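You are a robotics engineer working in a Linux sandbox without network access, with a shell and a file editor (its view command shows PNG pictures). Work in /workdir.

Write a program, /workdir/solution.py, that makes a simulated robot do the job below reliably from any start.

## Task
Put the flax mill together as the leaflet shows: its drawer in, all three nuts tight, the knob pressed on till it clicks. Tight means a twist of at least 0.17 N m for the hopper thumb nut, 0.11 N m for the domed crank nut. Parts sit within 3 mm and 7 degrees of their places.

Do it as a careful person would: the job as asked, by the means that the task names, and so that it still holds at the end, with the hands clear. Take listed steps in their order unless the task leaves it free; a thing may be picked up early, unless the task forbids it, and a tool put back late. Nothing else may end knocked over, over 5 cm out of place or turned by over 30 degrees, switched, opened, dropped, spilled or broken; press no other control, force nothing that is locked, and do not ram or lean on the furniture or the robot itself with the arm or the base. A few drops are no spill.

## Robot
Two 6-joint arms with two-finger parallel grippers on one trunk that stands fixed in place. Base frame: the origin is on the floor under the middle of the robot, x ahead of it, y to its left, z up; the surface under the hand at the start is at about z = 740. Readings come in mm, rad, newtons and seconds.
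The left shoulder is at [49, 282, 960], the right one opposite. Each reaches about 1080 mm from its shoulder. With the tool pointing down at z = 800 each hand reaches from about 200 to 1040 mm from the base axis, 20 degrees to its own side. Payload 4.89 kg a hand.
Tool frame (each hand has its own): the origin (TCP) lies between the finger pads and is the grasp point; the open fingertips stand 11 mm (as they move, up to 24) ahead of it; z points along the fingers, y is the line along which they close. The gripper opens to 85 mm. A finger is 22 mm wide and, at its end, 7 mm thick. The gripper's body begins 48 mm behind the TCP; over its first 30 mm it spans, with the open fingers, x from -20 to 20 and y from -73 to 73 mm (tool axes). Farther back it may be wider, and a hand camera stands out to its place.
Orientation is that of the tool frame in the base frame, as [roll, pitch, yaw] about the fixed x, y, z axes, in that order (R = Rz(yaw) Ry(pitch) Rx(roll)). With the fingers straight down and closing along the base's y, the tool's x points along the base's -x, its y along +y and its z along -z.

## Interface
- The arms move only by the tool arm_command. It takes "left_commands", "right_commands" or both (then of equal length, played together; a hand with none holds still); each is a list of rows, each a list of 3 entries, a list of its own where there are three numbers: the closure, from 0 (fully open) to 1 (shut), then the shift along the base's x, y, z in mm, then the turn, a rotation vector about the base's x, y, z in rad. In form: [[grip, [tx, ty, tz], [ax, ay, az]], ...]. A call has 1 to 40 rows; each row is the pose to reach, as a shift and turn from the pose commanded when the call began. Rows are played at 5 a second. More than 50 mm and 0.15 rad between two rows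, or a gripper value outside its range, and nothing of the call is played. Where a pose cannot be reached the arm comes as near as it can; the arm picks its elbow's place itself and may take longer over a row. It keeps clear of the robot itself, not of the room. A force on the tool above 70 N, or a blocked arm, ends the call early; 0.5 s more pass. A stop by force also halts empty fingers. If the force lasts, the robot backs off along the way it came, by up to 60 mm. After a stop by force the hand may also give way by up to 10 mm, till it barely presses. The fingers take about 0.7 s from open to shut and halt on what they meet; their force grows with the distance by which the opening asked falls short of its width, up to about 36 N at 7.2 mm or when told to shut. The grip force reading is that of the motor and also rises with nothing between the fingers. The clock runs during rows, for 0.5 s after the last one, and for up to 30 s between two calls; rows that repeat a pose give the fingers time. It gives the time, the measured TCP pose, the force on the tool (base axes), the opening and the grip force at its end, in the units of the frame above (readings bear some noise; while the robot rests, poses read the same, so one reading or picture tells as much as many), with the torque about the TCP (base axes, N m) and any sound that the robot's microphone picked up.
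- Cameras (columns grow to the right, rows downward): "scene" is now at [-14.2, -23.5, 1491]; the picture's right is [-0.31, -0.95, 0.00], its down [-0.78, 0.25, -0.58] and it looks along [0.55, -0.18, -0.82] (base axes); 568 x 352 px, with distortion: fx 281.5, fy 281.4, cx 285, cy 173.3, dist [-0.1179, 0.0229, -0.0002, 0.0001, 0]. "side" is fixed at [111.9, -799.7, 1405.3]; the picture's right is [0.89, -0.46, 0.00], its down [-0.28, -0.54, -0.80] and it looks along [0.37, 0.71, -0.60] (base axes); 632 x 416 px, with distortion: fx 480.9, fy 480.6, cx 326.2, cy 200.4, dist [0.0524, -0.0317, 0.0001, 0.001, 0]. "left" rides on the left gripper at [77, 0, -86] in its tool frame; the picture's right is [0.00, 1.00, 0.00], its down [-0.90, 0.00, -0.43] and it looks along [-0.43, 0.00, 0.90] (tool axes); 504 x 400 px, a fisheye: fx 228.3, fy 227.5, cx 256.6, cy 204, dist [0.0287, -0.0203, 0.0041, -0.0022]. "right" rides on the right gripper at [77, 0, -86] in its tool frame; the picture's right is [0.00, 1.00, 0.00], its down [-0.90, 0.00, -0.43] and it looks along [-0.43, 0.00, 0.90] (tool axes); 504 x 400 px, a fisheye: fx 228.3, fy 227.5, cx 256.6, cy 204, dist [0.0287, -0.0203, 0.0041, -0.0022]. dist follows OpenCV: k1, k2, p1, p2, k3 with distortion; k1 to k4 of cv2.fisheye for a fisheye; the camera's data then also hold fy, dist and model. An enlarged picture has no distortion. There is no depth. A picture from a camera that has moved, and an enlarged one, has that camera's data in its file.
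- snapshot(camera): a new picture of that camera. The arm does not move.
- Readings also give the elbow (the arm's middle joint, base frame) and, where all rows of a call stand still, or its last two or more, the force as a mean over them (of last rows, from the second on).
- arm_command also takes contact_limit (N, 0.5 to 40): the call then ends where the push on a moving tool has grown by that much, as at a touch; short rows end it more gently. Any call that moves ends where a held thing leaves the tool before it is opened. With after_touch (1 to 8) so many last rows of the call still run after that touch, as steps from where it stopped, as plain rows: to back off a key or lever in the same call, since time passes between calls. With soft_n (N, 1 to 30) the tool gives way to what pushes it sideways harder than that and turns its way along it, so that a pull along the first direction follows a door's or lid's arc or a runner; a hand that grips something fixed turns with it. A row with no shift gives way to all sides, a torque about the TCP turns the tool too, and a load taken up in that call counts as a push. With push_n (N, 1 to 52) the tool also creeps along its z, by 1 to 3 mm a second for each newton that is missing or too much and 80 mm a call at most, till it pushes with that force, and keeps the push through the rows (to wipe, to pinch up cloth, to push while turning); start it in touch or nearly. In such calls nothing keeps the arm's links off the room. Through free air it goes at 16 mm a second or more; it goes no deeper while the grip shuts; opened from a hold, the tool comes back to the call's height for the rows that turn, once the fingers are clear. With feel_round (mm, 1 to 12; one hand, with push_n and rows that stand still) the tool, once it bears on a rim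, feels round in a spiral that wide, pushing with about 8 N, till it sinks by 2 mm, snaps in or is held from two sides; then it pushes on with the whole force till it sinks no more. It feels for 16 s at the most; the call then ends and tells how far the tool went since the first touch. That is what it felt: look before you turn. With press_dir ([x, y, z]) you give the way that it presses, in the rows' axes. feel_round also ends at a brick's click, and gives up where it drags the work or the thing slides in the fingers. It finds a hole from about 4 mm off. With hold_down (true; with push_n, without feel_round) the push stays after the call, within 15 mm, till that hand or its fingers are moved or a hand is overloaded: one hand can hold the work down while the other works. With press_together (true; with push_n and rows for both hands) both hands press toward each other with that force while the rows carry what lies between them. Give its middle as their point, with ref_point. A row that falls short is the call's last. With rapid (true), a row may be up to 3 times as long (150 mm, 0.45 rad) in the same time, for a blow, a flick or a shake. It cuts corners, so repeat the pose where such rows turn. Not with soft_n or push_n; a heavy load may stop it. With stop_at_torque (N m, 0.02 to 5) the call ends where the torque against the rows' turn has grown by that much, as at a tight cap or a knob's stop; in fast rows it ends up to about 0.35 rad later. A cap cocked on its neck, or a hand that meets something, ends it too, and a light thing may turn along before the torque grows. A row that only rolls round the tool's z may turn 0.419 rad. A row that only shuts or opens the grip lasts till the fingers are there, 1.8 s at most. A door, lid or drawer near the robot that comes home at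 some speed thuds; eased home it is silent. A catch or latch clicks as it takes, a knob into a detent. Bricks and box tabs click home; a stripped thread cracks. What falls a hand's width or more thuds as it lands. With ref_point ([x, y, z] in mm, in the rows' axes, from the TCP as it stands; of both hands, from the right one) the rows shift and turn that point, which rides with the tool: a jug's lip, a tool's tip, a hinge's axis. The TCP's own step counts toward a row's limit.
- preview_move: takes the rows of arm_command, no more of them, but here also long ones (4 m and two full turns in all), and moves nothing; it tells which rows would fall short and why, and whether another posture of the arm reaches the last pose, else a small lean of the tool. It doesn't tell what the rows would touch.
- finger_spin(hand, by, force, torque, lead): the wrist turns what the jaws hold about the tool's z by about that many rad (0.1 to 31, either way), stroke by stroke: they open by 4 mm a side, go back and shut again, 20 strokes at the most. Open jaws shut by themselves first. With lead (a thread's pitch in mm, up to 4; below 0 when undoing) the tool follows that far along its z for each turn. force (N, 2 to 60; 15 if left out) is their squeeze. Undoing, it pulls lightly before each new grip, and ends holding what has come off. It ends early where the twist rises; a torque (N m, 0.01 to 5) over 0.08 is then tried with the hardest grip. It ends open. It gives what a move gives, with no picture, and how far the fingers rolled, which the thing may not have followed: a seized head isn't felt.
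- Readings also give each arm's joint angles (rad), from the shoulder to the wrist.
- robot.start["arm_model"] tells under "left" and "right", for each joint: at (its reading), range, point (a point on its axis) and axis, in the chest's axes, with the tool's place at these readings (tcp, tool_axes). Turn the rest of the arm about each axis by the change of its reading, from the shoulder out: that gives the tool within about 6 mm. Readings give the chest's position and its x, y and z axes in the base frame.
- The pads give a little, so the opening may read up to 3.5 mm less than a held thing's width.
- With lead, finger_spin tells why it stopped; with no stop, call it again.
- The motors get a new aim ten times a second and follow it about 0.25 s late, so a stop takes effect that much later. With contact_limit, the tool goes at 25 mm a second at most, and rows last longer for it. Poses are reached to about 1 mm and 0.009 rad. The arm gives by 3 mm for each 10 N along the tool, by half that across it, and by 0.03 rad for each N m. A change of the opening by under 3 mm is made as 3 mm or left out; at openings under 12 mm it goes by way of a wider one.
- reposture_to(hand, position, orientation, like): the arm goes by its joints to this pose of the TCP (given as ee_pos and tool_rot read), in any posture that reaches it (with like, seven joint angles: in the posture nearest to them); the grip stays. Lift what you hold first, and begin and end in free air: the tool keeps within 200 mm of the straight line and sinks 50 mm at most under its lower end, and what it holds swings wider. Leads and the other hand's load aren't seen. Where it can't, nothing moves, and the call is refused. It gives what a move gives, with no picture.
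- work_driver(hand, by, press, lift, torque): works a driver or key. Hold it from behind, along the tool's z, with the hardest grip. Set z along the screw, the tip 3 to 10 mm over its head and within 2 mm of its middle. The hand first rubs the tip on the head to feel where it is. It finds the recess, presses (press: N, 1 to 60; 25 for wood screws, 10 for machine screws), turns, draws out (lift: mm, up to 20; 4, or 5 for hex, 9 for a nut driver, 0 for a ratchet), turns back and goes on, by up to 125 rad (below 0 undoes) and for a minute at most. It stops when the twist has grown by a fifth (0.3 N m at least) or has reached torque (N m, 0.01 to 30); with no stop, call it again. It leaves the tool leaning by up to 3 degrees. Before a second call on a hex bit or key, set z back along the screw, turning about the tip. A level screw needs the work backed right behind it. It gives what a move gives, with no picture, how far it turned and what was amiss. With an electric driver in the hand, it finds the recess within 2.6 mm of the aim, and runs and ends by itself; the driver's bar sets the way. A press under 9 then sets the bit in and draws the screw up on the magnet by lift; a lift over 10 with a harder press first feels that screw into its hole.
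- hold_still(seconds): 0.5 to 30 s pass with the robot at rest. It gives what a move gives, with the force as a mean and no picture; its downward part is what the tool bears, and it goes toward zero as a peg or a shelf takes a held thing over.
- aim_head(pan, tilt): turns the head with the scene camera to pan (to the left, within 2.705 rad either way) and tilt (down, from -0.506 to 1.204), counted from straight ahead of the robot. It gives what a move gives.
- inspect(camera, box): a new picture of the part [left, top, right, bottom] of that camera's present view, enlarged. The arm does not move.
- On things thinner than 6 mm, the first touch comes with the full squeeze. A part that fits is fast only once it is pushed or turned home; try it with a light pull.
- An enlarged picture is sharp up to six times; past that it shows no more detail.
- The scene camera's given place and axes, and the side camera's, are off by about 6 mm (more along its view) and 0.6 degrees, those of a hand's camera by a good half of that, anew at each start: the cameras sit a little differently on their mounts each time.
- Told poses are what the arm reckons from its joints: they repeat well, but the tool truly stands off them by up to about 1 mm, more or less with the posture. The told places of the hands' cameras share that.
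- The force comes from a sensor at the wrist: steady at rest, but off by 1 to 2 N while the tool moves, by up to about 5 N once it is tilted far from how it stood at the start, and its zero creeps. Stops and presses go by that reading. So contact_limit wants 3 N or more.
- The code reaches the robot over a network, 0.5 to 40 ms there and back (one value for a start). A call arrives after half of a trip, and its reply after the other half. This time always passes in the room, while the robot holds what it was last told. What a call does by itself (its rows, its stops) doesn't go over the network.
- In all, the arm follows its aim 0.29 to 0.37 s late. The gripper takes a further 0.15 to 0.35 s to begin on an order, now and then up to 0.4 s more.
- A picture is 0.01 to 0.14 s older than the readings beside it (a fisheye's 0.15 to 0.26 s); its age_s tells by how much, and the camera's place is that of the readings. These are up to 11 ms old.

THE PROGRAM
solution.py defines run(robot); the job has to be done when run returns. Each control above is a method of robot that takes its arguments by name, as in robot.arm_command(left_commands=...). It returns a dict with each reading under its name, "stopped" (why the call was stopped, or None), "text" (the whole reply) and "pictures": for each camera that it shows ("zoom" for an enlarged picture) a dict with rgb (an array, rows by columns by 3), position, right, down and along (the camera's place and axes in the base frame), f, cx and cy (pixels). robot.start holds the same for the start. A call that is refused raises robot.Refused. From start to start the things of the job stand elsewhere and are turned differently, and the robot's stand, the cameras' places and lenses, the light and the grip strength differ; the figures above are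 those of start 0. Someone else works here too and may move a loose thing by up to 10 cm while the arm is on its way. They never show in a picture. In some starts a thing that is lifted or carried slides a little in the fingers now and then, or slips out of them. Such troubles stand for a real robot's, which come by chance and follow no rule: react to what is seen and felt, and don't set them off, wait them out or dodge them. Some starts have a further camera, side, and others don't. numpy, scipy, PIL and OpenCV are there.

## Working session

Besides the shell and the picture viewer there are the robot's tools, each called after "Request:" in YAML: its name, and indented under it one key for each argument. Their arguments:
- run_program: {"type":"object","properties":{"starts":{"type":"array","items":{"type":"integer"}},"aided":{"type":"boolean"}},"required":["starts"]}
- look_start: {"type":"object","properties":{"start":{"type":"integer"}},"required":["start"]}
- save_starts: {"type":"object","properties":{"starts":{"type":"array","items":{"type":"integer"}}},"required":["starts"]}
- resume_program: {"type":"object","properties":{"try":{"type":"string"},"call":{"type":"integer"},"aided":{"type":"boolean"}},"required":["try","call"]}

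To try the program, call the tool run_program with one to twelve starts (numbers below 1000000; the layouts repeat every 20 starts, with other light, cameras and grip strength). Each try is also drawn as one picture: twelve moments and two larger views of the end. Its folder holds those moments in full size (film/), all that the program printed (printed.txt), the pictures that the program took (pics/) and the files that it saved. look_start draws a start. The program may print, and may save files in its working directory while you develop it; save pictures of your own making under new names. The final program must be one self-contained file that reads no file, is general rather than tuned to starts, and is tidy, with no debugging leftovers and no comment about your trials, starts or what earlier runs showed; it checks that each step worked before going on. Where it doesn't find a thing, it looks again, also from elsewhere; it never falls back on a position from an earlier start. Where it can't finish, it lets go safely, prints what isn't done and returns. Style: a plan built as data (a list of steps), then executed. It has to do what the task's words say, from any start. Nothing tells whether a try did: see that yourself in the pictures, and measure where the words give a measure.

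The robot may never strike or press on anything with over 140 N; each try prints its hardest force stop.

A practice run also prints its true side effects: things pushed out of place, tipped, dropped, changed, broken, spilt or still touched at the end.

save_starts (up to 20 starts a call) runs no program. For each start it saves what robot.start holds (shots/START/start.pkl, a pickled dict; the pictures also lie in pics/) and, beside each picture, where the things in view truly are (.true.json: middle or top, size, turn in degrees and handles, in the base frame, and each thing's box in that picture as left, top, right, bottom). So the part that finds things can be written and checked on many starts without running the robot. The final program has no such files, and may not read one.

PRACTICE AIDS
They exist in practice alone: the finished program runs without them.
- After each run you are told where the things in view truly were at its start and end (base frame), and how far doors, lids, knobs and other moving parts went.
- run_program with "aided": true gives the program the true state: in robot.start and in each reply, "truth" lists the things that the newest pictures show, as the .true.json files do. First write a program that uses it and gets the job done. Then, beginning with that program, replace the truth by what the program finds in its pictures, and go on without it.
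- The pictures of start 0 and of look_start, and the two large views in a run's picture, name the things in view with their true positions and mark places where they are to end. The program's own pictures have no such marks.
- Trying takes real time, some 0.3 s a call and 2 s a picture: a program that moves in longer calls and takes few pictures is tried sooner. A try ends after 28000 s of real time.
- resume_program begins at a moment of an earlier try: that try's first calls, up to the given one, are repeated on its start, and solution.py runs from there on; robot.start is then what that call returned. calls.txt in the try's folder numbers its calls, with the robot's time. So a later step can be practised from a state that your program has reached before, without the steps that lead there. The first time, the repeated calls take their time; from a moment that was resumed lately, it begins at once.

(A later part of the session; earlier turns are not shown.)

```bash
cd /workdir && cat src/f_job.py
```

```text
# ---------------------------------------------------------------- the assembly

@dataclass(frozen=True)
class Seat:
    """Where a part goes: its place in the body's frame, the part that takes it, how far above that
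    place it may first touch, and the twists that may help it in. A kept part stays in the fingers."""
    place: tuple
    host: str
    lead: float
    twists: tuple = ()
    kept: bool = False


CRANK_HEIGHT, KNOB_ON_CRANK = 152.5, (CRANK_ARM, 0, 9.7)
SEATS = {
    'ring': Seat((0, 0, 68), 'body', 12, twists=(0.07, -0.07)),
    'spindle': Seat((0, 0, 68), 'body', 22),
    'hopper': Seat((0, 0, 80), 'body', 92),
    'thumb nut': Seat((STUDS[0], 0, 92), 'body', 7, kept=True),
    'second thumb nut': Seat((STUDS[1], 0, 92), 'body', 7, kept=True),
    'bush': Seat((0, 0, 121), 'spindle', 51),
    'cover': Seat((0, 0, 132), 'bush', 40),
    'collar': Seat((0, 0, 142), 'spindle', 30),
    'crank': Seat((0, 0, CRANK_HEIGHT), 'spindle', 19.5, twists=(0.25, -0.25, 0.5, -0.5, 0.75)),
    'domed nut': Seat((0, 0, 168), 'spindle', 4, kept=True),
    'knob': Seat((CRANK_ARM, 0, 163), 'crank', 14.5, kept=True),
}
# How far a fitted part may stand turned, and its play along and about its own axes.
HOST_PLAY = {
    'spindle': (0, (0.3, 0.3, 0, 0.015, 0.015, 0.03)),
    'bush': (0, (1, 1, 0, 0, 0, 0)),
    'crank': (0.35, (0.4, 0.4, 0.3, 0.02, 0.02, 0.1)),
}
# The drawer in the body's frame: about to enter its slot, and all the way in.
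MOUTH, HOME = shift(y=-144, z=12.8), shift(y=-52, z=12)
# The ends of the stretch over which a hand works to put the drawer in.
SLOT_WORK = [(0, -137, 0), (0, -90, 0)]
# The tool pose, in the crank's frame, at which open fingers stand on both sides of its end.
FORK = pose([66, 0, -6.5], pi) @ DOWN @ turn(y=-0.68) @ shift(z=-23)
# The crank is loose on its square: how far it hangs down when bare, under its nut, and when pressed.
DROOP_BARE, DROOP_HELD, DROOP_PRESSED = 0.22, 0.06, 0.18


class Job(Bench):

    def __init__(self, robot):
        super().__init__(robot)
        self.drawer, self.crank, self.knob = (self.things[name] for name in ('drawer', 'crank', 'knob'))
        self.turner = None

    def get_bearings(self):
        """Finds the body, calibrates both cameras on it, tells its front from its back, finds the rest."""
        self.body.frame = None
        views = self.overlook(self.INNER)
        if not self.find_mill(views):
            raise Trouble('the body is not to be seen')
        front, back = sum(self.set_up_camera(hand) for hand in self.hands)
        if abs(front - back) < 0.1:
            raise Trouble('the slot is not to be seen')
        self.body.frame = self.body.frame @ turn(z=pi * (back > front))
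        self.look_round(views)

    def taker(self, thing, *places):
        return self.turner if self.turner and thing.kind == 'domed nut' else self.hand_for(*places)

    def fetch(self, thing, merit):
        """Picks a thing up with a hand that also reaches its goals; gives that hand."""
        for _ in range(8):
            if thing.frame is None:
                raise Trouble(f'the {thing.kind} is not to be seen')
            hand = self.taker(thing, thing.middle, *thing.goals)
            if thing.fallen or not hand.covers(thing.middle, *thing.goals):
                self.move_aside(thing)
            elif self.pick(self.use(hand), thing, lambda hold: merit(hand, hold)):
                return hand
        raise Trouble(f'the {thing.kind} could not be picked up')

    def nearest_hand(self, thing):
        return self.use(min(self.hands, key=lambda hand: apart(hand.tool, thing.frame)))

    def take_hold(self, thing):
        """Has a hand hold the body or a part that is on it; gives that hand."""
        for hand in self.hands:
            if hand.load is thing:
                return hand
        hand = self.use(self.taker(thing, thing.middle, *thing.goals))
        grasp = self.grasp_for(hand, thing)
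        if not grasp:
            raise Trouble(f'there is no room for the fingers at the {thing.kind}')
        tool, opening = grasp
        offside = inv(thing.frame) @ tool
        self.travel(hand, self.above(hand, tool) @ shift(-35), opening)
        self.sight_mill(hand)
        hand.move(self.above(hand, thing.frame @ offside), shift(z=25) @ thing.frame @ offside)
        self.grab(hand, thing, thing.frame @ offside)
        return hand

    # ---- room to work

    def is_handy(self, frame, spare):
        """Whether, with the body in a pose, the arms can work at its slot, all over its top and at the crank's end."""
        def fork_wrist(hand):
            x, y = hand.base - frame[:2, 3]
            return frame[:3, 3] + wrist_point(turn(z=np.arctan2(y, x)) @ FORK)

        slot = apply(frame, SLOT_WORK)
        top = apply(frame, [turn(z=k * pi / 4)[:3, 0] * CRANK_ARM for k in range(8)])
        return (slot[0, 0] > 236 and any(hand.covers(*slot, spare=spare) for hand in self.hands)
                and any(a.covers(*top, spare=spare) and b.covers(fork_wrist(b), spare=spare)
                        for a, b in (self.hands, self.hands[::-1])))

    def berth(self):
        """The nearest pose for the body in which it is handy and the drawer comes in past the leaflet."""
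        frame, shape, leaflet = self.body.frame, self.body.shape, self.leaflet_bodies()
        if self.is_handy(frame, 0) and clearance([(LANE, frame)], leaflet) > 5:
            return frame
        for x, y in sorted(product(range(-180, 181, 10), repeat=2), key=lambda step: np.hypot(1.5 * step[0], step[1])):
            berth = frame @ shift(x, y)
            if (self.is_handy(berth, 40) and self.survey.from_edge(apply(berth, shape.points)).min() > 15
                    and clearance([(LANE, berth)], leaflet) > 12 and clearance([(shape, berth)], leaflet, 45) > 40):
                return berth
        raise Trouble('there is no place for the body with room to work at it')

    def keep_clear(self):
        """The room that loose things must stay out of: the drawer's way in, and the body's way to its berth."""
        if self.drawer.fitted:
            return []
        frame, berth = self.body.frame, self.berth()
        shares = [] if berth is frame else np.linspace(0, 1, 5)
        return [(LANE, berth)] + [(self.body.shape, between(frame, berth, share)) for share in shares]

    def make_room(self):
        for _ in range(20):
            room = self.keep_clear()
            in_the_way = [t for t in self.loose() if t.frame is not None
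                          and clearance([(t.shape, t.frame)], room[t is self.drawer:]) < 6]
            if in_the_way:
                self.move_aside(max(in_the_way, key=lambda t: t.top))
            elif self.berth() is not self.body.frame:
                self.slide_body(self.berth())
            else:
                return
        raise Trouble('the way to the slot stays blocked')

    def slide_body(self, berth):
        """Takes the body by the wall of its pocket and slides it over the table."""
        self.body.goals = (berth[:3, 3],)
        hand = self.take_hold(self.body)
        hand.move(berth @ inv(hand.hold), contact_limit=25)
        self.release(hand, 8)
        self.body.settle()
        hand.move(self.above(hand, hand.aim), rest=2)
        self.sight_mill(hand)

    # ---- the drawer

    def drawer_out(self):
        """How far the drawer stands out of its home."""
        return -(inv(self.body.frame @ HOME) @ self.drawer.frame)[1, 3]

    def start_drawer(self):
        def merit(hand, hold):
            tool = self.body.frame @ shift(y=-4) @ MOUTH @ inv(hold)
            fits = hand.can_work_at(tool) and clearance(gripper(tool, 70), self.bodies(self.drawer)) > 4
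            return 6 * (hold[0, 1] < 0) if fits else -np.inf

        def before_slot(x, y, z):
            return self.body.frame @ shift(x, y, z) @ MOUTH @ inv(hand.hold)

        self.make_room()
        self.drawer.goals = tuple(apply(self.body.frame, SLOT_WORK))
        hand = self.fetch(self.drawer, merit)
        self.inspect_host(hand, self.body, self.body.frame @ shift(y=-4) @ MOUTH)
        self.travel(hand, before_slot(0, -7, 75), rest=0)
        if hand.move(before_slot(0, -7, 0), contact_limit=4, rest=2):
            raise Trouble('something lies in front of the slot')
        for x, z in ((0, 0), (0, 1.2), (0, -1), (1.2, 0), (-1.2, 0), (0, 2.4)):
            self.sight_load(hand)
            hand.move(before_slot(x, -3, z), before_slot(x, 56, z), contact_limit=6)
            if self.drawer_out() < 47:
                self.release(hand, 14)
                self.drawer.frame, self.drawer.fitted = self.body.frame @ shift(y=-self.drawer_out()) @ HOME, True
                return
            hand.move(before_slot(x, -7, z), rest=2)
        raise Trouble('the drawer does not go into the slot')

    def push_drawer_home(self):
        """Pushes on the drawer's brass pull with shut fingers."""
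        def pusher(out, yaw):
            return self.body.frame @ HOME @ pose([0, -out - 39, 12 + fingertip(0)], yaw) @ DOWN

        def merit(yaw):
            tool = pusher(start, yaw)
            return 9 * hand.can_turn_to(tool) + clearance(gripper(tool, 0), self.bodies(), 5) + yaw / 6

        hand, start = self.nearest_hand(self.drawer), self.drawer_out() + 7
        yaw = max((-pi / 2, pi / 2), key=merit)
        self.travel(hand, self.above(hand, pusher(start, yaw)), rest=0)
        hand.open(0)
        hand.move(shift(z=25) @ pusher(start, yaw))
        if hand.move(pusher(start, yaw), contact_limit=5):
            raise Trouble('something lies in front of the drawer')
        hand.move(pusher(-3, yaw), contact_limit=5)
        out = max((inv(self.body.frame) @ (pusher(0, yaw) - hand.tool))[1, 3], 0)
        self.drawer.frame = self.body.frame @ shift(y=-out) @ HOME
        hand.move(pusher(out + 5, yaw), self.above(hand, pusher(out + 28, yaw)), rest=2)
        hand.open(60)
        view = self.sight_mill(hand)
        self.drawer.frame = match([view], self.drawer.shape, self.drawer.frame, 6, 0, self.bodies(self.drawer))[1]
        if self.drawer_out() > 1.8:
            raise Trouble('the drawer is not home yet')
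        self.drawer.frame = self.body.frame @ HOME

    # ---- parts that go on from above

    def inspect_host(self, hand, host, seat):
        """Brings the load over its seat, a little to one side, and measures the mill and the host."""
        def outlook(offset):
            tool = hover @ shift(*offset)
            eye, gap = (tool @ LENS)[:3, 3], clearance(hand.bodies(tool), self.bodies())
            if gap < 8 or not hand.can_turn_to(tool) or hand.strain(wrist_point(tool)) > most:
                return -1
            points = apply(host.frame, host.shape.edges(apply(inv(host.frame), eye))[0][:, 0])
            seen = visible(points, eye, hand.hiders(tool) + self.bodies())
            return np.sqrt(seen @ (1 + 3 * (points[:, 2] > host.top - 12))) * (1 - norm(offset) / 400)

        hover = self.above(hand, seat @ inv(hand.hold))
        most = max(hand.REACH, hand.strain(wrist_point(hover)))
        offsets = product((-150, -80, -35, 0, 30), (0, 50, -50, 110, -110))
        self.travel(hand, hover @ shift(*max(offsets, key=outlook)))
        view, shape = self.sight_mill(hand), host.shape
        if host is self.body:
            self.mill_is_at(refine([view], shape, host.frame, (1, 1, 0, 0, 0, 0.02), FINE, self.bodies(host)))
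        else:
            swing, play = HOST_PLAY[host.kind]
            view = hand.look(apply(host.frame, [*shape.middle[:2], shape.high[2] - 10]), shape.radius + 10)
            frame = match([view], shape, host.frame, 1.5, swing, self.bodies(host), pivot=(0, 0, 0))[1]
            host.frame = refine([view], shape, frame, play, FINE, self.bodies(host))

    def seats(self, thing, seat):
        """The upright poses in which a part may sit on its seat."""
        host, period = self.things[seat.host], thing.shape.period
        place = apply(self.body.frame, seat.place)
        if thing is self.knob:
            place = apply(host.frame, [CRANK_ARM, 0, host.shape.high[2]]) - [0, 0, seat.lead]
        elif host is not self.body:
            place[:2] = apply(host.frame, [0, 0, host.shape.high[2]])[:2]
        if thing is self.crank:
            return [pose(place, self.crank_bearing() + wrap(yaw_of(host.frame) - self.crank_bearing(), pi / 2))]
        first = self.crank_bearing() if thing.kind == 'spindle' else yaw_of(self.body.frame)
        return [pose(place, first + yaw) for yaw in np.arange(0, 2 * pi - 0.01, period or pi / 12)]

    def put_on(self, name):
        def rating(hand, hold, frame):
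            tool = frame @ inv(hold)
            if not hand.can_turn_to(tool):
                return -np.inf
            gap = clearance(gripper(tool, GRIPS[thing.kind].width + 10), self.bodies(thing, host), 6)
            cramped = abs(hand.wrist(tool)) > hand.WRIST_RANGE - 0.35
            return gap - 2 * cramped - 0.5 * abs(hand.wrist(tool) - (hand.wrist(hand.tool) if hand.load else 0))

        def merit(hand, hold):
            return max(rating(hand, hold, frame) for frame in self.seats(thing, seat)) if thing.shape.period else 0

        thing, seat = self.things[name], SEATS[name]
        host, first = self.things[seat.host], self.seats(thing, seat)[0]
        if thing.fallen and self.is_seated(self.use(self.hand_for(first[:3, 3])), thing, first):
            return
        thing.goals = first[:3, 3], apply(self.body.frame, seat.place)
        hand = self.fetch(thing, merit)
        if thing.kind in NUTS:
            start = self.stroke(hand, thing, first)[0] - 0.15
            goal = min(self.seats(thing, seat), key=lambda frame: abs(hand.wrist(frame @ inv(hand.hold)) - start))
        else:
            goal = max(self.seats(thing, seat), key=lambda frame: rating(hand, hand.hold, frame))
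        for _ in range(3):
            self.inspect_host(hand, host, goal)
            goal = min(self.seats(thing, seat), key=lambda frame: abs(wrap(yaw_of(frame) - yaw_of(goal))))
            if self.lower(hand, goal, seat):
                thing.fitted = True
                return seat.kept or self.leave(hand, pose(goal[:3, 3], yaw_of(thing.frame)))
        raise Trouble(f'the {name} does not go down to its place')

    def lower(self, hand, goal, seat):
        """Lowers the load onto its seat, feeling for it if need be; tells whether it got all the way down.

        A load that seems to stop at a wrong height but does not lift off again is on its seat all the same."""
        def tool(z, yaw=0.0):
            return shift(z=z) @ goal @ turn(z=yaw) @ inv(hand.hold)

        def height():
            return (hand.load.frame - goal)[2, 3]

        hand.move(tool(max(height() - 2, seat.lead + 9)), tool(seat.lead + 9), rest=6)
        hand.tare = hand.force
        self.sight_load(hand)
        hand.move(tool(seat.lead + 3), tool(-3), contact_limit=5)
        for yaw in seat.twists:
            if height() > 2:
                hand.move(shift(z=2) @ hand.aim, tool(height() + 2, yaw))
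                hand.move(tool(-3, yaw), contact_limit=5)
        if height() > 2:
            hand.move(hand.aim, rest=2, push_n=6, feel_round=3)
            hand.rise(-height() - 3, contact_limit=5)
        error, is_nut = height(), hand.load.kind in NUTS
        if (abs(error) if is_nut else error) > 2 and hand.feels_caught(1.2 if is_nut else 6):
            hand.hold = inv(hand.tool) @ shift(z=-error) @ hand.load.frame
            hand.move(tool(-3), contact_limit=5)
        return height() < 2

    def leave(self, hand, frame):
        """Lets go of a part that is on its seat, and makes sure that it stays there."""
        thing = hand.load
        self.release(hand)
        if not self.is_seated(hand, thing, frame):
            raise Trouble(f'the {thing.kind} is not to be seen in its place')

    def is_seated(self, hand, thing, frame):
        """Looks for a part in a pose on the mill, from two sides if need be; notes it as fitted if it is there."""
        elsewhere, eyes = None if thing.fitted else thing.frame, []
        thing.frame = self.crank_pose(yaw_of(frame), DROOP_BARE) if thing is self.crank else frame
        for _ in range(2):
            self.travel(hand, self.vantage(hand, thing, eyes))
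            view = hand.look(thing.middle, max(thing.shape.radius, thing.shape.high[2] * 0.35) + 10)
            score, seen = match([view], thing.shape, thing.frame, 2.5, 0.25, self.bodies(thing), pivot=(0, 0, 0))
            thing.fitted, thing.fallen = score > FOUND, score <= FOUND
            if thing.fitted:
                thing.frame = self.crank_pose(yaw_of(seen), DROOP_BARE) if thing is self.crank else frame
                return True
            eyes.append(view.eye)
        thing.frame = elsewhere
        return False

    # ---- nuts

    def crank_bearing(self):
        """Where the crank is to point: at the hand that will hold it while the other turns the domed nut."""
        def bearing(turner):
            x, y = self.other(turner).base - self.body.middle[:2]
            return np.arctan2(y, x)

        def strain(turner):
            nut = self.things['domed nut']
            to_nut = 0 if nut.frame is None else min(turner.strain(nut.middle), turner.REACH)
            return max(self.other(turner).strain(wrist_point(self.fork(bearing(turner)))),
                       turner.strain(self.body.middle), to_nut)

        self.turner = self.turner or min(self.hands, key=strain)
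        return bearing(self.turner)

    def crank_pose(self, yaw, droop):
        hub = pose(apply(self.body.frame, [0, 0, CRANK_HEIGHT]), yaw)
        return hub @ shift(11.5) @ turn(y=droop) @ shift(-11.5)

    def fork(self, yaw):
        return self.crank_pose(yaw, 0) @ FORK

    def stroke(self, hand, nut, frame):
        """The wrist angles from which and to which a hand can turn a nut clockwise without touching."""
        grip = GRIPS[nut.kind]
        tool = shift(*frame[:3, 3]) @ shift(z=-Screwing.DEPTH) @ grip.tools()[0]
        if nut.kind == 'domed nut':
            others = gripper(self.fork(yaw_of(self.crank.frame)), 36) + self.bodies(*self.fitted())
        else:
            others = self.bodies(nut, self.body)
        wrists = np.arange(-hand.WRIST_RANGE + 0.1, hand.WRIST_RANGE - 0.05, 0.06)
        free = [clearance(gripper(turn_about(tool, w - hand.wrist(tool)), grip.width + 8), others, 4) > 1.5
                for w in wrists]
        bounds = np.flatnonzero(np.diff(np.r_[0, free, 0])).reshape(-1, 2)
        first, last = max(bounds, key=lambda b: b[1] - b[0], default=(0, 0))
        if last - first < 12:
            raise Trouble(f'there is no room to turn the {nut.kind}')
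        return wrists[last - 1], wrists[first]

    def hold_nut(self, name):
        """Has a hand hold a nut on its thread, starting it anew if it has come off; gives that hand."""
        if not self.things[name].fitted:
            self.put_on(name)
        return self.take_hold(self.things[name])

    def tighten(self, name, twist):
        hand, nut = self.hold_nut(name), self.things[name]
        Screwing(hand, nut, *self.stroke(hand, nut, nut.frame)).run(twist)

    def tighten_on_crank(self, name, twist):
        """Tightens a nut on the spindle while the other hand keeps the crank from going round."""
        blocker, fork = self.other(self.hold_nut(name)), self.fork(yaw_of(self.crank.frame))
        self.travel(blocker, fork @ shift(z=-70), 36, rest=0)
        try:
            if blocker.move(fork, contact_limit=6):
                raise Trouble('the fingers do not get round the crank')
            self.tighten(name, twist)
        finally:
            blocker.move(fork @ shift(z=-70), contact_limit=15)
        self.crank.frame = self.crank_pose(yaw_of(self.crank.frame), DROOP_HELD)

    # ---- the knob

    def crank_is_at(self, bearing):
        """Notes how far the crank, with the knob on its pin, stands turned from the body's length."""
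        yaw = yaw_of(self.body.frame) + bearing
        self.crank.frame = self.crank_pose(yaw, DROOP_HELD)
        self.knob.frame = self.crank.frame @ pose(KNOB_ON_CRANK, yaw_of(self.knob.frame) - yaw)

    def swing_crank(self):
        """Leads the crank round by its knob till it lies along the body."""
        def bearing():
            x, y, _ = apply(inv(self.body.frame), self.knob.frame[:3, 3])
            return np.arctan2(y, x)

        hand, rows = self.take_hold(self.knob), []
        for angle in np.linspace(bearing(), 0, int(abs(bearing()) / 0.12) + 2):
            self.crank_is_at(angle)
            rows.append((hand.closure, self.knob.frame @ inv(hand.hold)))
        hand.play(rows + rows[-1:], contact_limit=10)
        self.release(hand)
        self.crank_is_at(bearing())
        if abs(bearing()) > 0.05:
            raise Trouble('the crank does not follow')

    def press_on(self, thing, axis, most, enough=lambda: False):
        """Presses on a part with shut fingers, a little more each time up to a force, and eases off.

        The fingers give way to whatever does not push along the axis."""
        hand = self.nearest_hand(thing)
        top = apply(thing.frame, [0, 0, thing.shape.high[2]])
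        tool = pose(top + [0, 0, fingertip(0)], yaw_of(hand.tool)) @ DOWN
        self.travel(hand, shift(z=16) @ tool, rest=0)
        hand.open(0)
        hand.tare = hand.force
        if not hand.move(shift(z=-14) @ tool, contact_limit=3):
            raise Trouble(f'the fingers do not meet the {thing.kind}')
        for _ in range(30):
            push = hand.force - hand.tare
            if not enough() and push[2] < most:
                aside = np.clip(Hand.GIVE * (push - push @ axis * axis)[:2], -0.6, 0.6)
                hand.move(shift(*aside, -1.5) @ hand.aim, contact_limit=30)
        hand.play([(hand.closure, shift(z=z) @ hand.aim) for z in np.cumsum(np.linspace(0.4, 1.6, 22))])

    def holds_fast(self, thing):
        hand = self.take_hold(thing)
        tool, fast = hand.aim, hand.feels_caught(1.4)
        hand.move(tool, contact_limit=5)
        self.release(hand)
        return fast

    def press_knob(self):
        def clicked():
            return any(sound in hand.heard for hand in self.hands for sound in ('snap', 'click'))

        if not clicked():
            self.press_on(self.knob, self.crank_pose(yaw_of(self.crank.frame), DROOP_PRESSED)[:3, 2], 40, clicked)
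        if not (clicked() or self.holds_fast(self.knob)):
            raise Trouble('the knob did not click')

    def level_crank(self):
        """A press on the knob leaves the crank hanging low; a light one on the nut brings it back up."""
        self.press_on(self.things['domed nut'], self.body.frame[:3, 2], 7)

    # ---- ending and beginning again

    def finish(self):
        hand = self.nearest_hand(self.knob)
        hand.move(self.above(hand, hand.aim), rest=2)
        self.sight_mill(hand)
        self.park(hand)

    def let_go(self):
        """Opens fingers that are shut on the mill or on something stuck, lifts the hands, puts loads down."""
        for hand in self.hands:
            clamped = hand.opening > 3 and hand.closure > closure_for(hand.opening - 3)
            if hand.load.fitted if hand.load else clamped:
                self.release(hand)
            if hand.load and hand.move(self.above(hand, hand.aim), contact_limit=8):
                hand.load.fallen = True
                self.release(hand)
            hand.move(self.above(hand, hand.aim), contact_limit=30)
            self.come_up(hand)
        for hand in self.hands:
            if hand.load:
                hand.load.fallen = True
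                self.put_down(self.use(hand))

    def start_afresh(self, attempt):
        """Frees the hands and looks where everything is now, the more thoroughly the later the attempt."""
        self.let_go()
        if attempt % 3 == 0:
            for thing in self.loose():
                thing.frame = None
        if self.body.frame is not None:
            self.look_round(self.overlook(self.INNER + self.OUTER * (attempt > 1)))

    def withdraw(self):
        for action in (self.let_go, *(partial(self.park, hand) for hand in self.hands)):
            with suppress(Trouble, self.refusal):
                action()


class Screwing:
    """Turns a nut down its thread, stroke by stroke, between two angles of the wrist."""

    PITCH, DEPTH, MOST_TURNS = 1.0, 6.0, 10

    def __init__(self, hand, nut, start, end):
        self.hand, self.nut, self.start, self.end = hand, nut, start, end
        self.width = GRIPS[nut.kind].width
        self.shut, self.open = closure_for(self.width - 8), closure_for(self.width + 7.5)
        self.turns, self.no_twist = 0.0, 0.0

    def left(self, tool):
        return self.hand.wrist(tool) - self.end

    def roll(self, rows, closure, angle):
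        """Adds rows that turn the hand clockwise by an angle; shut fingers follow the thread down."""
        n = int(abs(angle) / Hand.ROW_ROLL) + 1
        turns = angle / (2 * pi) * (closure != self.open)
        sink = turns * self.PITCH * ((self.nut.frame - rows[-1][1] @ self.hand.hold)[2, 3] < self.DEPTH)
        for _ in range(n):
            rows.append((closure, rows[-1][1] @ shift(z=sink / n) @ turn(z=angle / n)))
        self.turns += turns

    def regrip(self, rows):
        rows.append((self.open, rows[-1][1]))
        self.roll(rows, self.open, self.hand.wrist(rows[-1][1]) - self.start)
        rows.append((self.shut, rows[-1][1]))

    def catch_thread(self):
        """Makes the first stroke about the nut's axis, and then brings the hand onto that axis."""
        hand, axis = self.hand, self.hand.hold[:3, 3]
        hand.move(shift(z=-0.3) @ turn_about(hand.aim, -np.clip(self.left(hand.aim), 0, 2), axis), stop_at_torque=0.12)
        hand.open(self.width + 7.5)
        hand.move(shift(*(apply(hand.aim, axis) - hand.aim[:3, 3])[:2]) @ hand.aim, rest=3)
        self.no_twist = hand.torque[2]

    def spin(self):
        """Makes a few quick strokes; tells whether the twist rose."""
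        hand = self.hand
        rows = [(self.open, shift(*np.clip(Hand.GIVE * hand.force[:2], -1, 1)) @ hand.aim)]
        while len(rows) + 2 * (self.start - self.end) / Hand.ROW_ROLL + 4 < Hand.ROWS or len(rows) == 1:
            self.regrip(rows)
            self.roll(rows, self.shut, self.left(rows[-1][1]))
        return hand.play(rows, stop_at_torque=0.11)

    def pull_tight(self, twist):
        """Goes on in short steps, feeling the twist after each; tells whether the nut is tight.

        It aims well above the twist wanted; a little above will do where the fingers slip before that."""
        hand, felt = self.hand, [0.0]
        while len(felt) < (30 if max(felt) > 0.1 else 9):
            rows = [(1.0, hand.aim)]
            if len(felt) == 1 or self.left(hand.aim) < 0.1:
                self.regrip(rows)
                del rows[0]
            self.roll(rows, 1.0, 0.05 if felt[-1] > twist - 0.08 else 0.1)
            hand.play(rows)
            felt.append(hand.torque[2] - self.no_twist)
            if sum(f > twist + 0.05 for f in felt) == 2:
                return True
        return sum(f > twist + 0.015 for f in felt) >= 3

    def run(self, twist):
        self.catch_thread()
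        while not ((self.spin() or self.turns > self.MOST_TURNS) and self.pull_tight(twist)):
            if self.hand.opening < self.width - 4:
                self.nut.lose()
                raise Trouble(f'the {self.nut.kind} has come off')
            if self.turns > self.MOST_TURNS + 2 or 'crack' in self.hand.heard:
                raise Trouble(f'the {self.nut.kind} does not get tight')
        self.hand.open(self.width + 9)
        self.nut.frame = shift(z=-self.DEPTH) @ self.nut.frame


# ---------------------------------------------------------------- the plan

@dataclass(frozen=True)
class Step:
    what: str
    action: object
    details: tuple = ()


PLAN = [
    Step('find the parts', Job.get_bearings),
    Step('start the drawer in its slot', Job.start_drawer),
    Step('push the drawer home', Job.push_drawer_home),
    Step('seat the burr ring', Job.put_on, ('ring',)),
    Step('stand the spindle in the ring', Job.put_on, ('spindle',)),
    Step('put the hopper on', Job.put_on, ('hopper',)),
    Step('start the first thumb nut', Job.put_on, ('thumb nut',)),
    Step('tighten the first thumb nut', Job.tighten, ('thumb nut', 0.17)),
    Step('start the second thumb nut', Job.put_on, ('second thumb nut',)),
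    Step('tighten the second thumb nut', Job.tighten, ('second thumb nut', 0.17)),
    Step('put the flanged bush in', Job.put_on, ('bush',)),
    Step('put the cover on', Job.put_on, ('cover',)),
    Step('put the spacer collar on', Job.put_on, ('collar',)),
    Step('put the crank on', Job.put_on, ('crank',)),
    Step('start the domed nut', Job.put_on, ('domed nut',)),
    Step('tighten the domed nut', Job.tighten_on_crank, ('domed nut', 0.11)),
    Step('set the knob on its pin', Job.put_on, ('knob',)),
    Step('swing the crank to where the leaflet shows it', Job.swing_crank),
    Step('press the knob till it clicks', Job.press_knob),
    Step('level the crank', Job.level_crank),
    Step('take the hands away', Job.finish),
]
ATTEMPTS = 9


def run(robot):
    job = Job(robot)
    for k, step in enumerate(PLAN):
        for attempt in range(ATTEMPTS):
            try:
                if attempt:
                    job.start_afresh(attempt)
                step.action(job, *step.details)
                print(f'Done: {step.what}.')
                break
            except (Trouble, robot.Refused) as trouble:
                print(f'Trying to {step.what}: {trouble}.')
        else:
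            job.withdraw()
            print('Not done: ' + '; '.join(s.what for s in PLAN[k:]) + '.')
            return
```

```bash
cd /workdir && cat dev/tail.py && cat dev/x_drop.py dev/x_mill.py | head -80 && cat src/b_parts.py | sed -n 150,246p
```

```text
# ================================================================ DEV TAIL
import pickle, time, base64, zlib, traceback, sys, faulthandler, resource
_LOGF = open('log.txt', 'w')
faulthandler.enable(_LOGF)
np.set_printoptions(precision=1, suppress=True, linewidth=200)
RESUME = None
STOP_AFTER = None
_NAME = {'mill body': 'body', 'meal drawer': 'drawer', 'burr ring': 'ring', 'burr spindle': 'spindle', 'mill hopper': 'hopper', 'flanged bush': 'bush', 'hopper cover': 'cover', 'spacer collar': 'collar', 'mill crank': 'crank', 'hopper thumb nut': 'thumb nut', 'domed crank nut': 'domed nut', 'crank knob': 'knob', 'leaflet': 'leaflet'}
_OFF = {'crank': shift(-35.3), 'drawer': shift(y=-32), 'leaflet': turn(z=pi / 2) @ shift(-96.5)}
_LOG, _CALLS, _JOB, _TRUTH = [], [], [], {}


def _log(*a):
    _LOGF.write(' '.join(str(x) for x in a) + '\n')
    _LOGF.flush()


def _fmt(F):
    return 'None' if F is None else '%s y%.1f t%.1f' % (F[:3, 3], np.degrees(yaw_of(F)), np.degrees(tilt_of(F)))


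def _state(job, full=False):
    names = {id(t): n for n, t in job.things.items()}
    s = {'things': {n: {k: v for k, v in vars(t).items()} for n, t in job.things.items()}, 'hands': []}
    for h in job.hands:
        d = {k: v for k, v in vars(h).items() if k not in ('robot', 'lens', 'camera', 'load', 'text', 'arm')}
        d.update(_load=names.get(id(h.load)), _cam=dict(vars(h.camera)))
        s['hands'].append(d)
    s['job'] = {k: v for k, v in vars(job).items() if k not in ('hands', 'things', 'leaflet', 'body', 'survey', 'robot', 'refusal', 'drawer', 'crank', 'knob', 'turner')}
    s['turner'] = job.turner and job.turner.side
    if full and job.survey is not None:
        s['inland'] = np.minimum(job.survey.inland, 255).astype(np.uint8)
    return pickle.loads(pickle.dumps(s))


def _restore(job, s, readings=False):
    for n, d in s['things'].items():
        vars(job.things[n]).update(d)
    for h, d in zip(job.hands, s['hands']):
        vars(h).update({k: v for k, v in d.items() if k[0] != '_' and (readings or k not in ('tool', 'opening', 'force', 'torque'))})
        h.load = job.things.get(d['_load'])
        vars(h.camera).update(d['_cam'])
    vars(job).update(s['job'])
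    job.turner = next((h for h in job.hands if h.side == s.get('turner')), None)
    if 'inland' in s:
        job.survey = Survey.__new__(Survey)
        job.survey.inland = s['inland'].astype(float)


def _vs(thing):
    if thing.frame is None:
        return thing.kind + ' None'
    out = '%s %s' % (thing.kind, _fmt(thing.frame))
    ts = _TRUTH.get(thing.kind)
    if ts:
        Fs = [(pose(t['centre'][:2] + [t['foot_top_z'][0]], np.radians(t['yaw'])) @ _OFF.get(thing.kind, np.eye(4)), t) for t in ts[1]]
        F, t = min(Fs, key=lambda f: apart(f[0], thing.frame))
        per = thing.shape.period
        out += ' ERR %s y%.1f tt%s%s' % ((thing.frame - F)[:3, 3], np.degrees(wrap(yaw_of(thing.frame) - yaw_of(F), per)) if per else 0, t.get('tilt'), '' if ts[0] == _REC[0].n else ' (old)')
    return out


def _truehold(h):
    ts = h.load and _TRUTH.get(h.load.kind)
    if not ts:
        return ''
    t = min(ts[1], key=lambda t: norm(np.array(t['centre']) - h.tool[:3, 3]))
    return 'HOLD %s' % apply(inv(h.tool), t['centre'])


class _Recorder:
    def __init__(s, robot, first):
        s._r, s.start, s.Refused, s.n, s.cpu = robot, robot.start, robot.Refused, first, time.process_time()
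        s.clock = robot.start['clock']

    def __getattr__(s, name):
        def call(**kw):
            s.n += 1
            where = '>'.join(f.name for f in traceback.extract_stack()[:-1] if f.name not in ('call', 'run', 'w', 'play', '<module>', '<listcomp>', '<genexpr>', 'pictures', 'act', 'carry_out', 'move', 'look', 'use', 'fetch', 'put_on', 'start_drawer', 'get_bearings') and f.filename == _FILE)
            state = _state(_JOB[0]) if name == 'inspect' else None
            cpu = time.process_time() - s.cpu
            try:
                r = getattr(s._r, name)(**kw)
            except s.Refused as e:
                _log('#%d' % s.n, where, 'REFUSED', e)
                s.n -= 1
                raise
            s.cpu = time.process_time()
            s.clock = r.get('clock', s.clock)
            light = {k: v for k, v in r.items() if k not in ('pictures', 'text', 'arm_model')}
            light['pictures'] = {c: {k: v for k, v in p.items() if k != 'rgb'} for c, p in (r.get('pictures') or {}).items()}
            _CALLS.append((s.n, name, where, kw, light, state))
            t = r.get('truth') or []
            t = t.get('things', t) if isinstance(t, dict) else t
            if name == 'inspect':
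                for k in set(x['name'] for x in t if x['name'] in _NAME):
                    _TRUTH[_NAME[k]] = (s.n, [x for x in t if x['name'] == k])
            line = '#%d t%.0f%s %s' % (s.n, s.clock, ' cpu%.0f' % cpu if cpu > 3 else '', where)
            if name == 'preview_move':
                if 'short' in r['text']:
                    _log(line, r['text'][:150])
                return r
            if name == 'inspect':
                _log(line, 'PIC', kw['camera'][0], kw['box'])
                return r
            for side in ('left', 'right'):
                if side + '_commands' in kw or kw.get('hand') == side:
                    T = pose(r[side + '_ee_pos'], rot=Rotation.from_euler('xyz', r[side + '_tool_rot']).as_matrix())
                    line += ' %s%d %s y%.0f o%.1f F%s T%s' % (side[0].upper(), len(kw.get(side + '_commands', [])), T[:3, 3], np.degrees(yaw_of(T)), r[side + '_opening'], np.array(r[side + '_ft_force']), np.array2string(np.array(r[side + '_torque']), precision=2))
            line += ''.join(' %s=%s' % (k[:7], v) for k, v in kw.items() if not k.endswith('_commands'))
            extra = [l for l in r['text'].split('\n') if l and not l.startswith(('left_', 'right_', 'chest', 'head ', 'clock', 'truth', 'left joints allow', 'right joints allow'))]
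            _log(line, ' | '.join(extra).replace(' hand)', ')').replace('stopped in row', 'STOP').replace('the force on the tool changed by as much as was asked', 'TOUCH').replace("; the commanded pose now lies on the row's line, as far along as the tool got", '')[:260])
            return r
        return call


_REC, _FILE = [], _log.__code__.co_filename


def _after(cls, name, what):
    if not hasattr(cls, name):
        return
    f = getattr(cls, name)

    def w(self, *a, **k):
        r = f(self, *a, **k)
        _log('   =', name, what(self, r, *a))
        return r
    setattr(cls, name, w)


def _scored(name):
    f = globals()[name]

    def w(*a, **k):
        r = f(*a, **k)
        if len(a[0]) == 1 and len(a[0][0].pictures) == 1:
            _log('     ', name, next((n for n, s in SHAPES.items() if s is a[1]), 'mill'), '%.2f' % r[0], 'moved', (r[1] - a[2])[:3, 3])
        return r
    globals()[name] = w


_scored('match')
_after(Bench, 'find_mill', lambda s, r, *a: '%s MB %d' % (r, resource.getrusage(resource.RUSAGE_SELF).ru_maxrss // 1024))
_after(Bench, 'sight', lambda s, r, h, t, *a: '%s %s' % (r, _vs(t)))
_after(Bench, 'sight_mill', lambda s, r, *a: _vs(s.body))
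_after(Bench, 'sight_load', lambda s, r, h, *a: '%s %s' % (_vs(h.load), _truehold(h)))
_after(Bench, 'pick', lambda s, r, h, t, *a: '%s score %.2f %s %s' % (r, h.pictured_score, _vs(t), _truehold(h)))
_after(Bench, 'set_up_camera', lambda s, r, h: '%s mount %s %s %s' % (np.round(100 * r), h.camera.mount[:3, 3], Rotation.from_matrix(h.camera.mount[:3, :3]).as_rotvec(degrees=True), _vs(s.body)))
_after(Bench, 'look_round', lambda s, r, *a: '\n' + '\n'.join('        ' + _vs(t) for t in s.things.values()))
_FOUND, _best_of = [[]], best_of


def best_of(found):
    _FOUND[0] = list(found)
    return _best_of(_FOUND[0])


_after(Bench, 'examine', lambda s, r, t: '%s %s' % (sorted([round(float(f[0]), 2) for f in _FOUND[0]])[::-1][:4], _vs(t)))
_after(Bench, 'find_on_mill', lambda s, r, t: '%s %s' % (sorted([round(float(f[0]), 2) for f in _FOUND[0]])[::-1][:4], _vs(t)))
_after(Job, 'is_seated', lambda s, r, h, t, *a: '%s %s' % (r, _vs(t)))
_after(Job, 'inspect_host', lambda s, r, h, host, *a: _vs(host))


class _Stop(BaseException):
    pass


_run, _Job, _print = run, Job, print


def print(*a):
    _log('PRINT', *a)
    if not str(a[0]).startswith('Done'):
        _print('#%d' % _REC[0].n, *a)


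def run(robot):
    global PLAN
    resume = pickle.loads(zlib.decompress(base64.b64decode(RESUME))) if RESUME else None
    rec = _Recorder(robot, resume['call'] if resume else 0)
    _REC.append(rec)
    if resume:
        rec.start = dict(resume['start'], **{k: v for k, v in robot.start.items() if k not in ('pictures', 'arm_model')})
    start = {k: v for k, v in rec.start.items() if k != 'pictures'}
    start['pictures'] = {c: dict(p, rgb=np.zeros(p['rgb'].shape, np.uint8)) for c, p in rec.start['pictures'].items() if c in ('left', 'right')}
    init, states, last = Job.__init__, {}, [None]

    def w(self, r):
        init(self, r)
        _JOB.append(self)
        if resume:
            _restore(self, resume['state'])
    Job.__init__ = w

    def wrapped(k, step):
        def act(job, *a):
            if k not in states:
                states[k] = {'call': rec.n, 'state': _state(job, True), 'step': k}
            if STOP_AFTER is not None and k > STOP_AFTER:
                raise _Stop()
            _log('STEP', k, step.what)
            last[0] = k
            return step.action(job, *a)
        return Step(**dict(vars(step), action=act))
    first = resume['step'] if resume else 0
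    PLAN = [wrapped(k, s) if k >= first else Step(**dict(vars(s), action=lambda *a: None)) for k, s in enumerate(PLAN)]
    try:
        _run(rec)
    except _Stop:
        pass
    except Exception:
        _log(traceback.format_exc())
        _print(traceback.format_exc()[-700:])
    finally:
        _print('last step', last[0], 'calls', rec.n, 'clock', rec.clock, 'MB', resource.getrusage(resource.RUSAGE_SELF).ru_maxrss // 1024)
        open('rec.pkl', 'wb').write(zlib.compress(pickle.dumps({'calls': _CALLS, 'states': states, 'start': start})))

import random


def _true_tilt(job, hand, thing):
    hand.look(thing.middle, 60)
    ts = _TRUTH.get(thing.kind)
    return min(ts[1], key=lambda t: norm(np.array(t['centre']) - thing.middle))['tilt']


def drop(job, name, state):
    thing = job.things[name]
    rnd = random.Random(int(job.body.frame[0, 3] * 100) + len(name) * 7 + ord(name[0]))
    if not state:
        hand = job.fetch(thing, job.body.middle, lambda hand, hold: 0)
        tool, = job.first_reached(hand, zip(job.free_spots(hand)))
        pitch = rnd.uniform(0.5, 0.95) * rnd.choice((-1, 1))
        goal = hand.lifted(tool @ turn(y=pitch), TABLE + rnd.uniform(15, 70))
        if not (hand.can_work_at(goal) and job.first_reached(hand, [(goal,)])):
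            goal = hand.lifted(tool @ turn(y=-pitch), TABLE + rnd.uniform(15, 70))
        job.travel(hand, job.above(hand, tool))
        job.travel(hand, job.above(hand, goal))
        hand.move(job.cleared(hand, goal))
        state.append(1)
        hand.open(hand.opening + 25)
        thing.frame, thing.fallen = None, True
        hand.move(job.above(hand, hand.aim), rest=3)
        raise Trouble('DROPPED ' + name)
    hand = job.fetch(thing, job.body.middle, lambda hand, hold: 0)
    _print('RESULT', name, 'tilt', _true_tilt(job, hand, thing))
    job.put_down(hand)


PLAN = PLAN[:1] + [Step('drop ' + n, drop, (n, [])) for n in ('domed nut', 'thumb nut', 'bush', 'knob', 'collar', 'cover', 'ring', 'spindle', 'crank', 'hopper', 'drawer')]
ATTEMPTS = 6
_run0 = _run


def _run(robot):
    job = Job(robot)
    for k, step in enumerate(PLAN):
        for attempt in range(ATTEMPTS):
            try:
                if attempt:
                    job.start_afresh(attempt)
                step.action(job, *step.details)
                break
            except (Trouble, robot.Refused) as trouble:
                _log('PRINT', trouble) if 'DROPPED' in str(trouble) else print(f'{step.what}: {trouble}.')
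        else:
            _print('FAILED', step.what)
            job.let_go()
            lost = job.things[step.details[0]]
            if lost.frame is None:
                del job.things[step.details[0]]

import random


def _where(job, hand, thing, near):
    hand.look(near, 150)
    ts = _TRUTH.get(thing.kind)
    if not ts:
        return None
    return [(np.round(apply(inv(job.body.frame), t['centre'])).tolist(), t['tilt']) for t in ts[1]]


def drop(job, name, state):
    thing = job.things[name]
    rnd = random.Random(int(job.body.frame[0, 3] * 100) + len(name) * 7 + ord(name[0]))
    if not state:
        hand = job.fetch(thing, job.body.middle, lambda hand, hold: 0)
        best = None
        for _ in range(60):
            x, y = rnd.uniform(-62, 62), rnd.uniform(-36, 36)
            pitch = rnd.choice((0, 0, 0.5, -0.5))
            place = apply(job.body.frame, [x, y, 80])
            goal = pose(place, rnd.uniform(-pi, pi)) @ DOWN @ turn(y=pitch)
            goal = shift(*(place - apply(goal @ hand.hold, thing.shape.middle))[:2]) @ goal
            goal = hand.lifted(goal, TABLE + 86)
    'knob': Grip(14, 27.6),
}

# Where a part can be held however it lies: a point, the width there and the lines to close along.
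ALONG_X, ALONG_Y, ALONG_Z = [np.array([axis, -axis]) for axis in np.eye(3)]
AROUND = np.array([turn(z=k * pi / 8)[:3, 1] for k in range(16)])
PINCHES = {
    'drawer': [((0, 40, 20), 56, ALONG_X), ((0, 16, 18), 56, ALONG_X),
               ((24, 45, 18), 36, ALONG_Z), ((-24, 45, 18), 36, ALONG_Z),
               ((26, 32, 20), 4, ALONG_X), ((-26, 32, 20), 4, ALONG_X)],
    'ring': [((0, 0, 12), 43.8, AROUND), ((0, 0, 18), 43.8, AROUND), ((0, 0, 11), 22, ALONG_Z)],
    'spindle': [((0, 0, 38), 10, AROUND), ((0, 0, 76), 10, AROUND)],
    'hopper': [((0, 0, 30), 58, AROUND)],
    'thumb nut': [((0, 0, 7.5), 22.4, AROUND), ((0, 0, 7), 14, ALONG_Z)],
    'bush': [((0, 0, 15), 22, AROUND), ((0, 0, 10.5), 21, ALONG_Z)],
    'cover': [((0, 0, 4.5), 58, AROUND)],
    'collar': [((0, 0, 5.5), 26.2, AROUND), ((0, 0, 5.5), 11, ALONG_Z)],
    'crank': [((36, 0, 4.5), 13, ALONG_Y), ((CRANK_ARM, 0, 21), 6.9, ALONG_X)],
    'domed nut': [((0, 0, 8), 23.6, AROUND), ((0, 0, 9), 18, ALONG_Z)],
    'knob': [((0, 0, 21.5), 27.6, AROUND), ((0, 0, 16.3), 32.6, ALONG_Z)],
}

# The turns, about x and y, in which a fallen part may come to rest.
ON_SIDE, ON_HEAD = (0, pi / 2), (0, pi)
TUMBLES = {
    'drawer': [ON_SIDE, (0, -pi / 2), (-pi / 2, 0), (pi + 0.07, 0)],
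    'ring': [ON_SIDE, ON_HEAD],
    'spindle': [(0, 1.68)],
    'hopper': [(pi / 2, 0), ON_HEAD],
    'thumb nut': [(0, 0.79), ON_SIDE, ON_HEAD],
    'bush': [(0, 1.21), ON_SIDE, ON_HEAD],
    'cover': [ON_SIDE],
    'collar': [ON_SIDE],
    'crank': [*[(roll, 0) for roll in (0.7, -0.7, pi / 2, -pi / 2, 1.95, -1.95)], (0, pi + 0.2)],
    'domed nut': [ON_SIDE, (0, 2.6), ON_HEAD],
    'knob': [(0, 1.33), ON_SIDE, (0, 2.37), ON_HEAD],
}


@lru_cache(None)
def postures(kind):
    """The ways in which a part may lie, upright first: the shape so laid, and the part's pose in it."""
    shape = SHAPES[kind]
    ways = [(shape, np.eye(4))]
    for tumble in TUMBLES[kind]:
        laid = turn(*tumble) @ shift(*-shape.middle)
        laid = shift(z=0.3 - apply(laid, shape.points)[:, 2].min()) @ laid
        ways.append((joined([(shape, laid)], shape.period if tumble == ON_HEAD else 2 * pi), laid))
    return ways


@dataclass(eq=False)
class Thing:
    """A part or the leaflet. Its frame is None while it is not found; a fallen one may lie anyhow.

    Its goals are the places to which one hand has to bring it."""
    kind: str
    frame: np.ndarray = None
    fitted: bool = False
    fallen: bool = False
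    goals: tuple = ()

    @property
    def shape(self):
        return SHAPES[self.kind]

    @property
    def middle(self):
        return apply(self.frame, self.shape.middle)

    @property
    def top(self):
        return apply(self.frame, self.shape.points)[:, 2].max()

    @property
    def floor(self):
        """The height of what it lies on."""
        foot = apply(self.frame, self.shape.points)[:, 2].min()
        return min(TABLE, *LEDGES, key=lambda z: abs(z - foot))

    @property
    def upright(self):
        return tilt_of(self.frame) < 0.1

    @property
    def postures(self):
        return postures(self.kind) if self.fallen else [(self.shape, np.eye(4))]

    def lose(self):
        self.frame, self.fitted, self.fallen = None, False, True

    def settle(self):
        """Notes that the thing has come to rest on the table."""
        if self.upright:
            self.frame = pose(self.frame[:3, 3], yaw_of(self.frame))
        foot = apply(self.frame, self.shape.points)[:, 2].min() - self.shape.low[2] * self.upright
        self.frame = shift(z=TABLE - foot) @ self.frame
```

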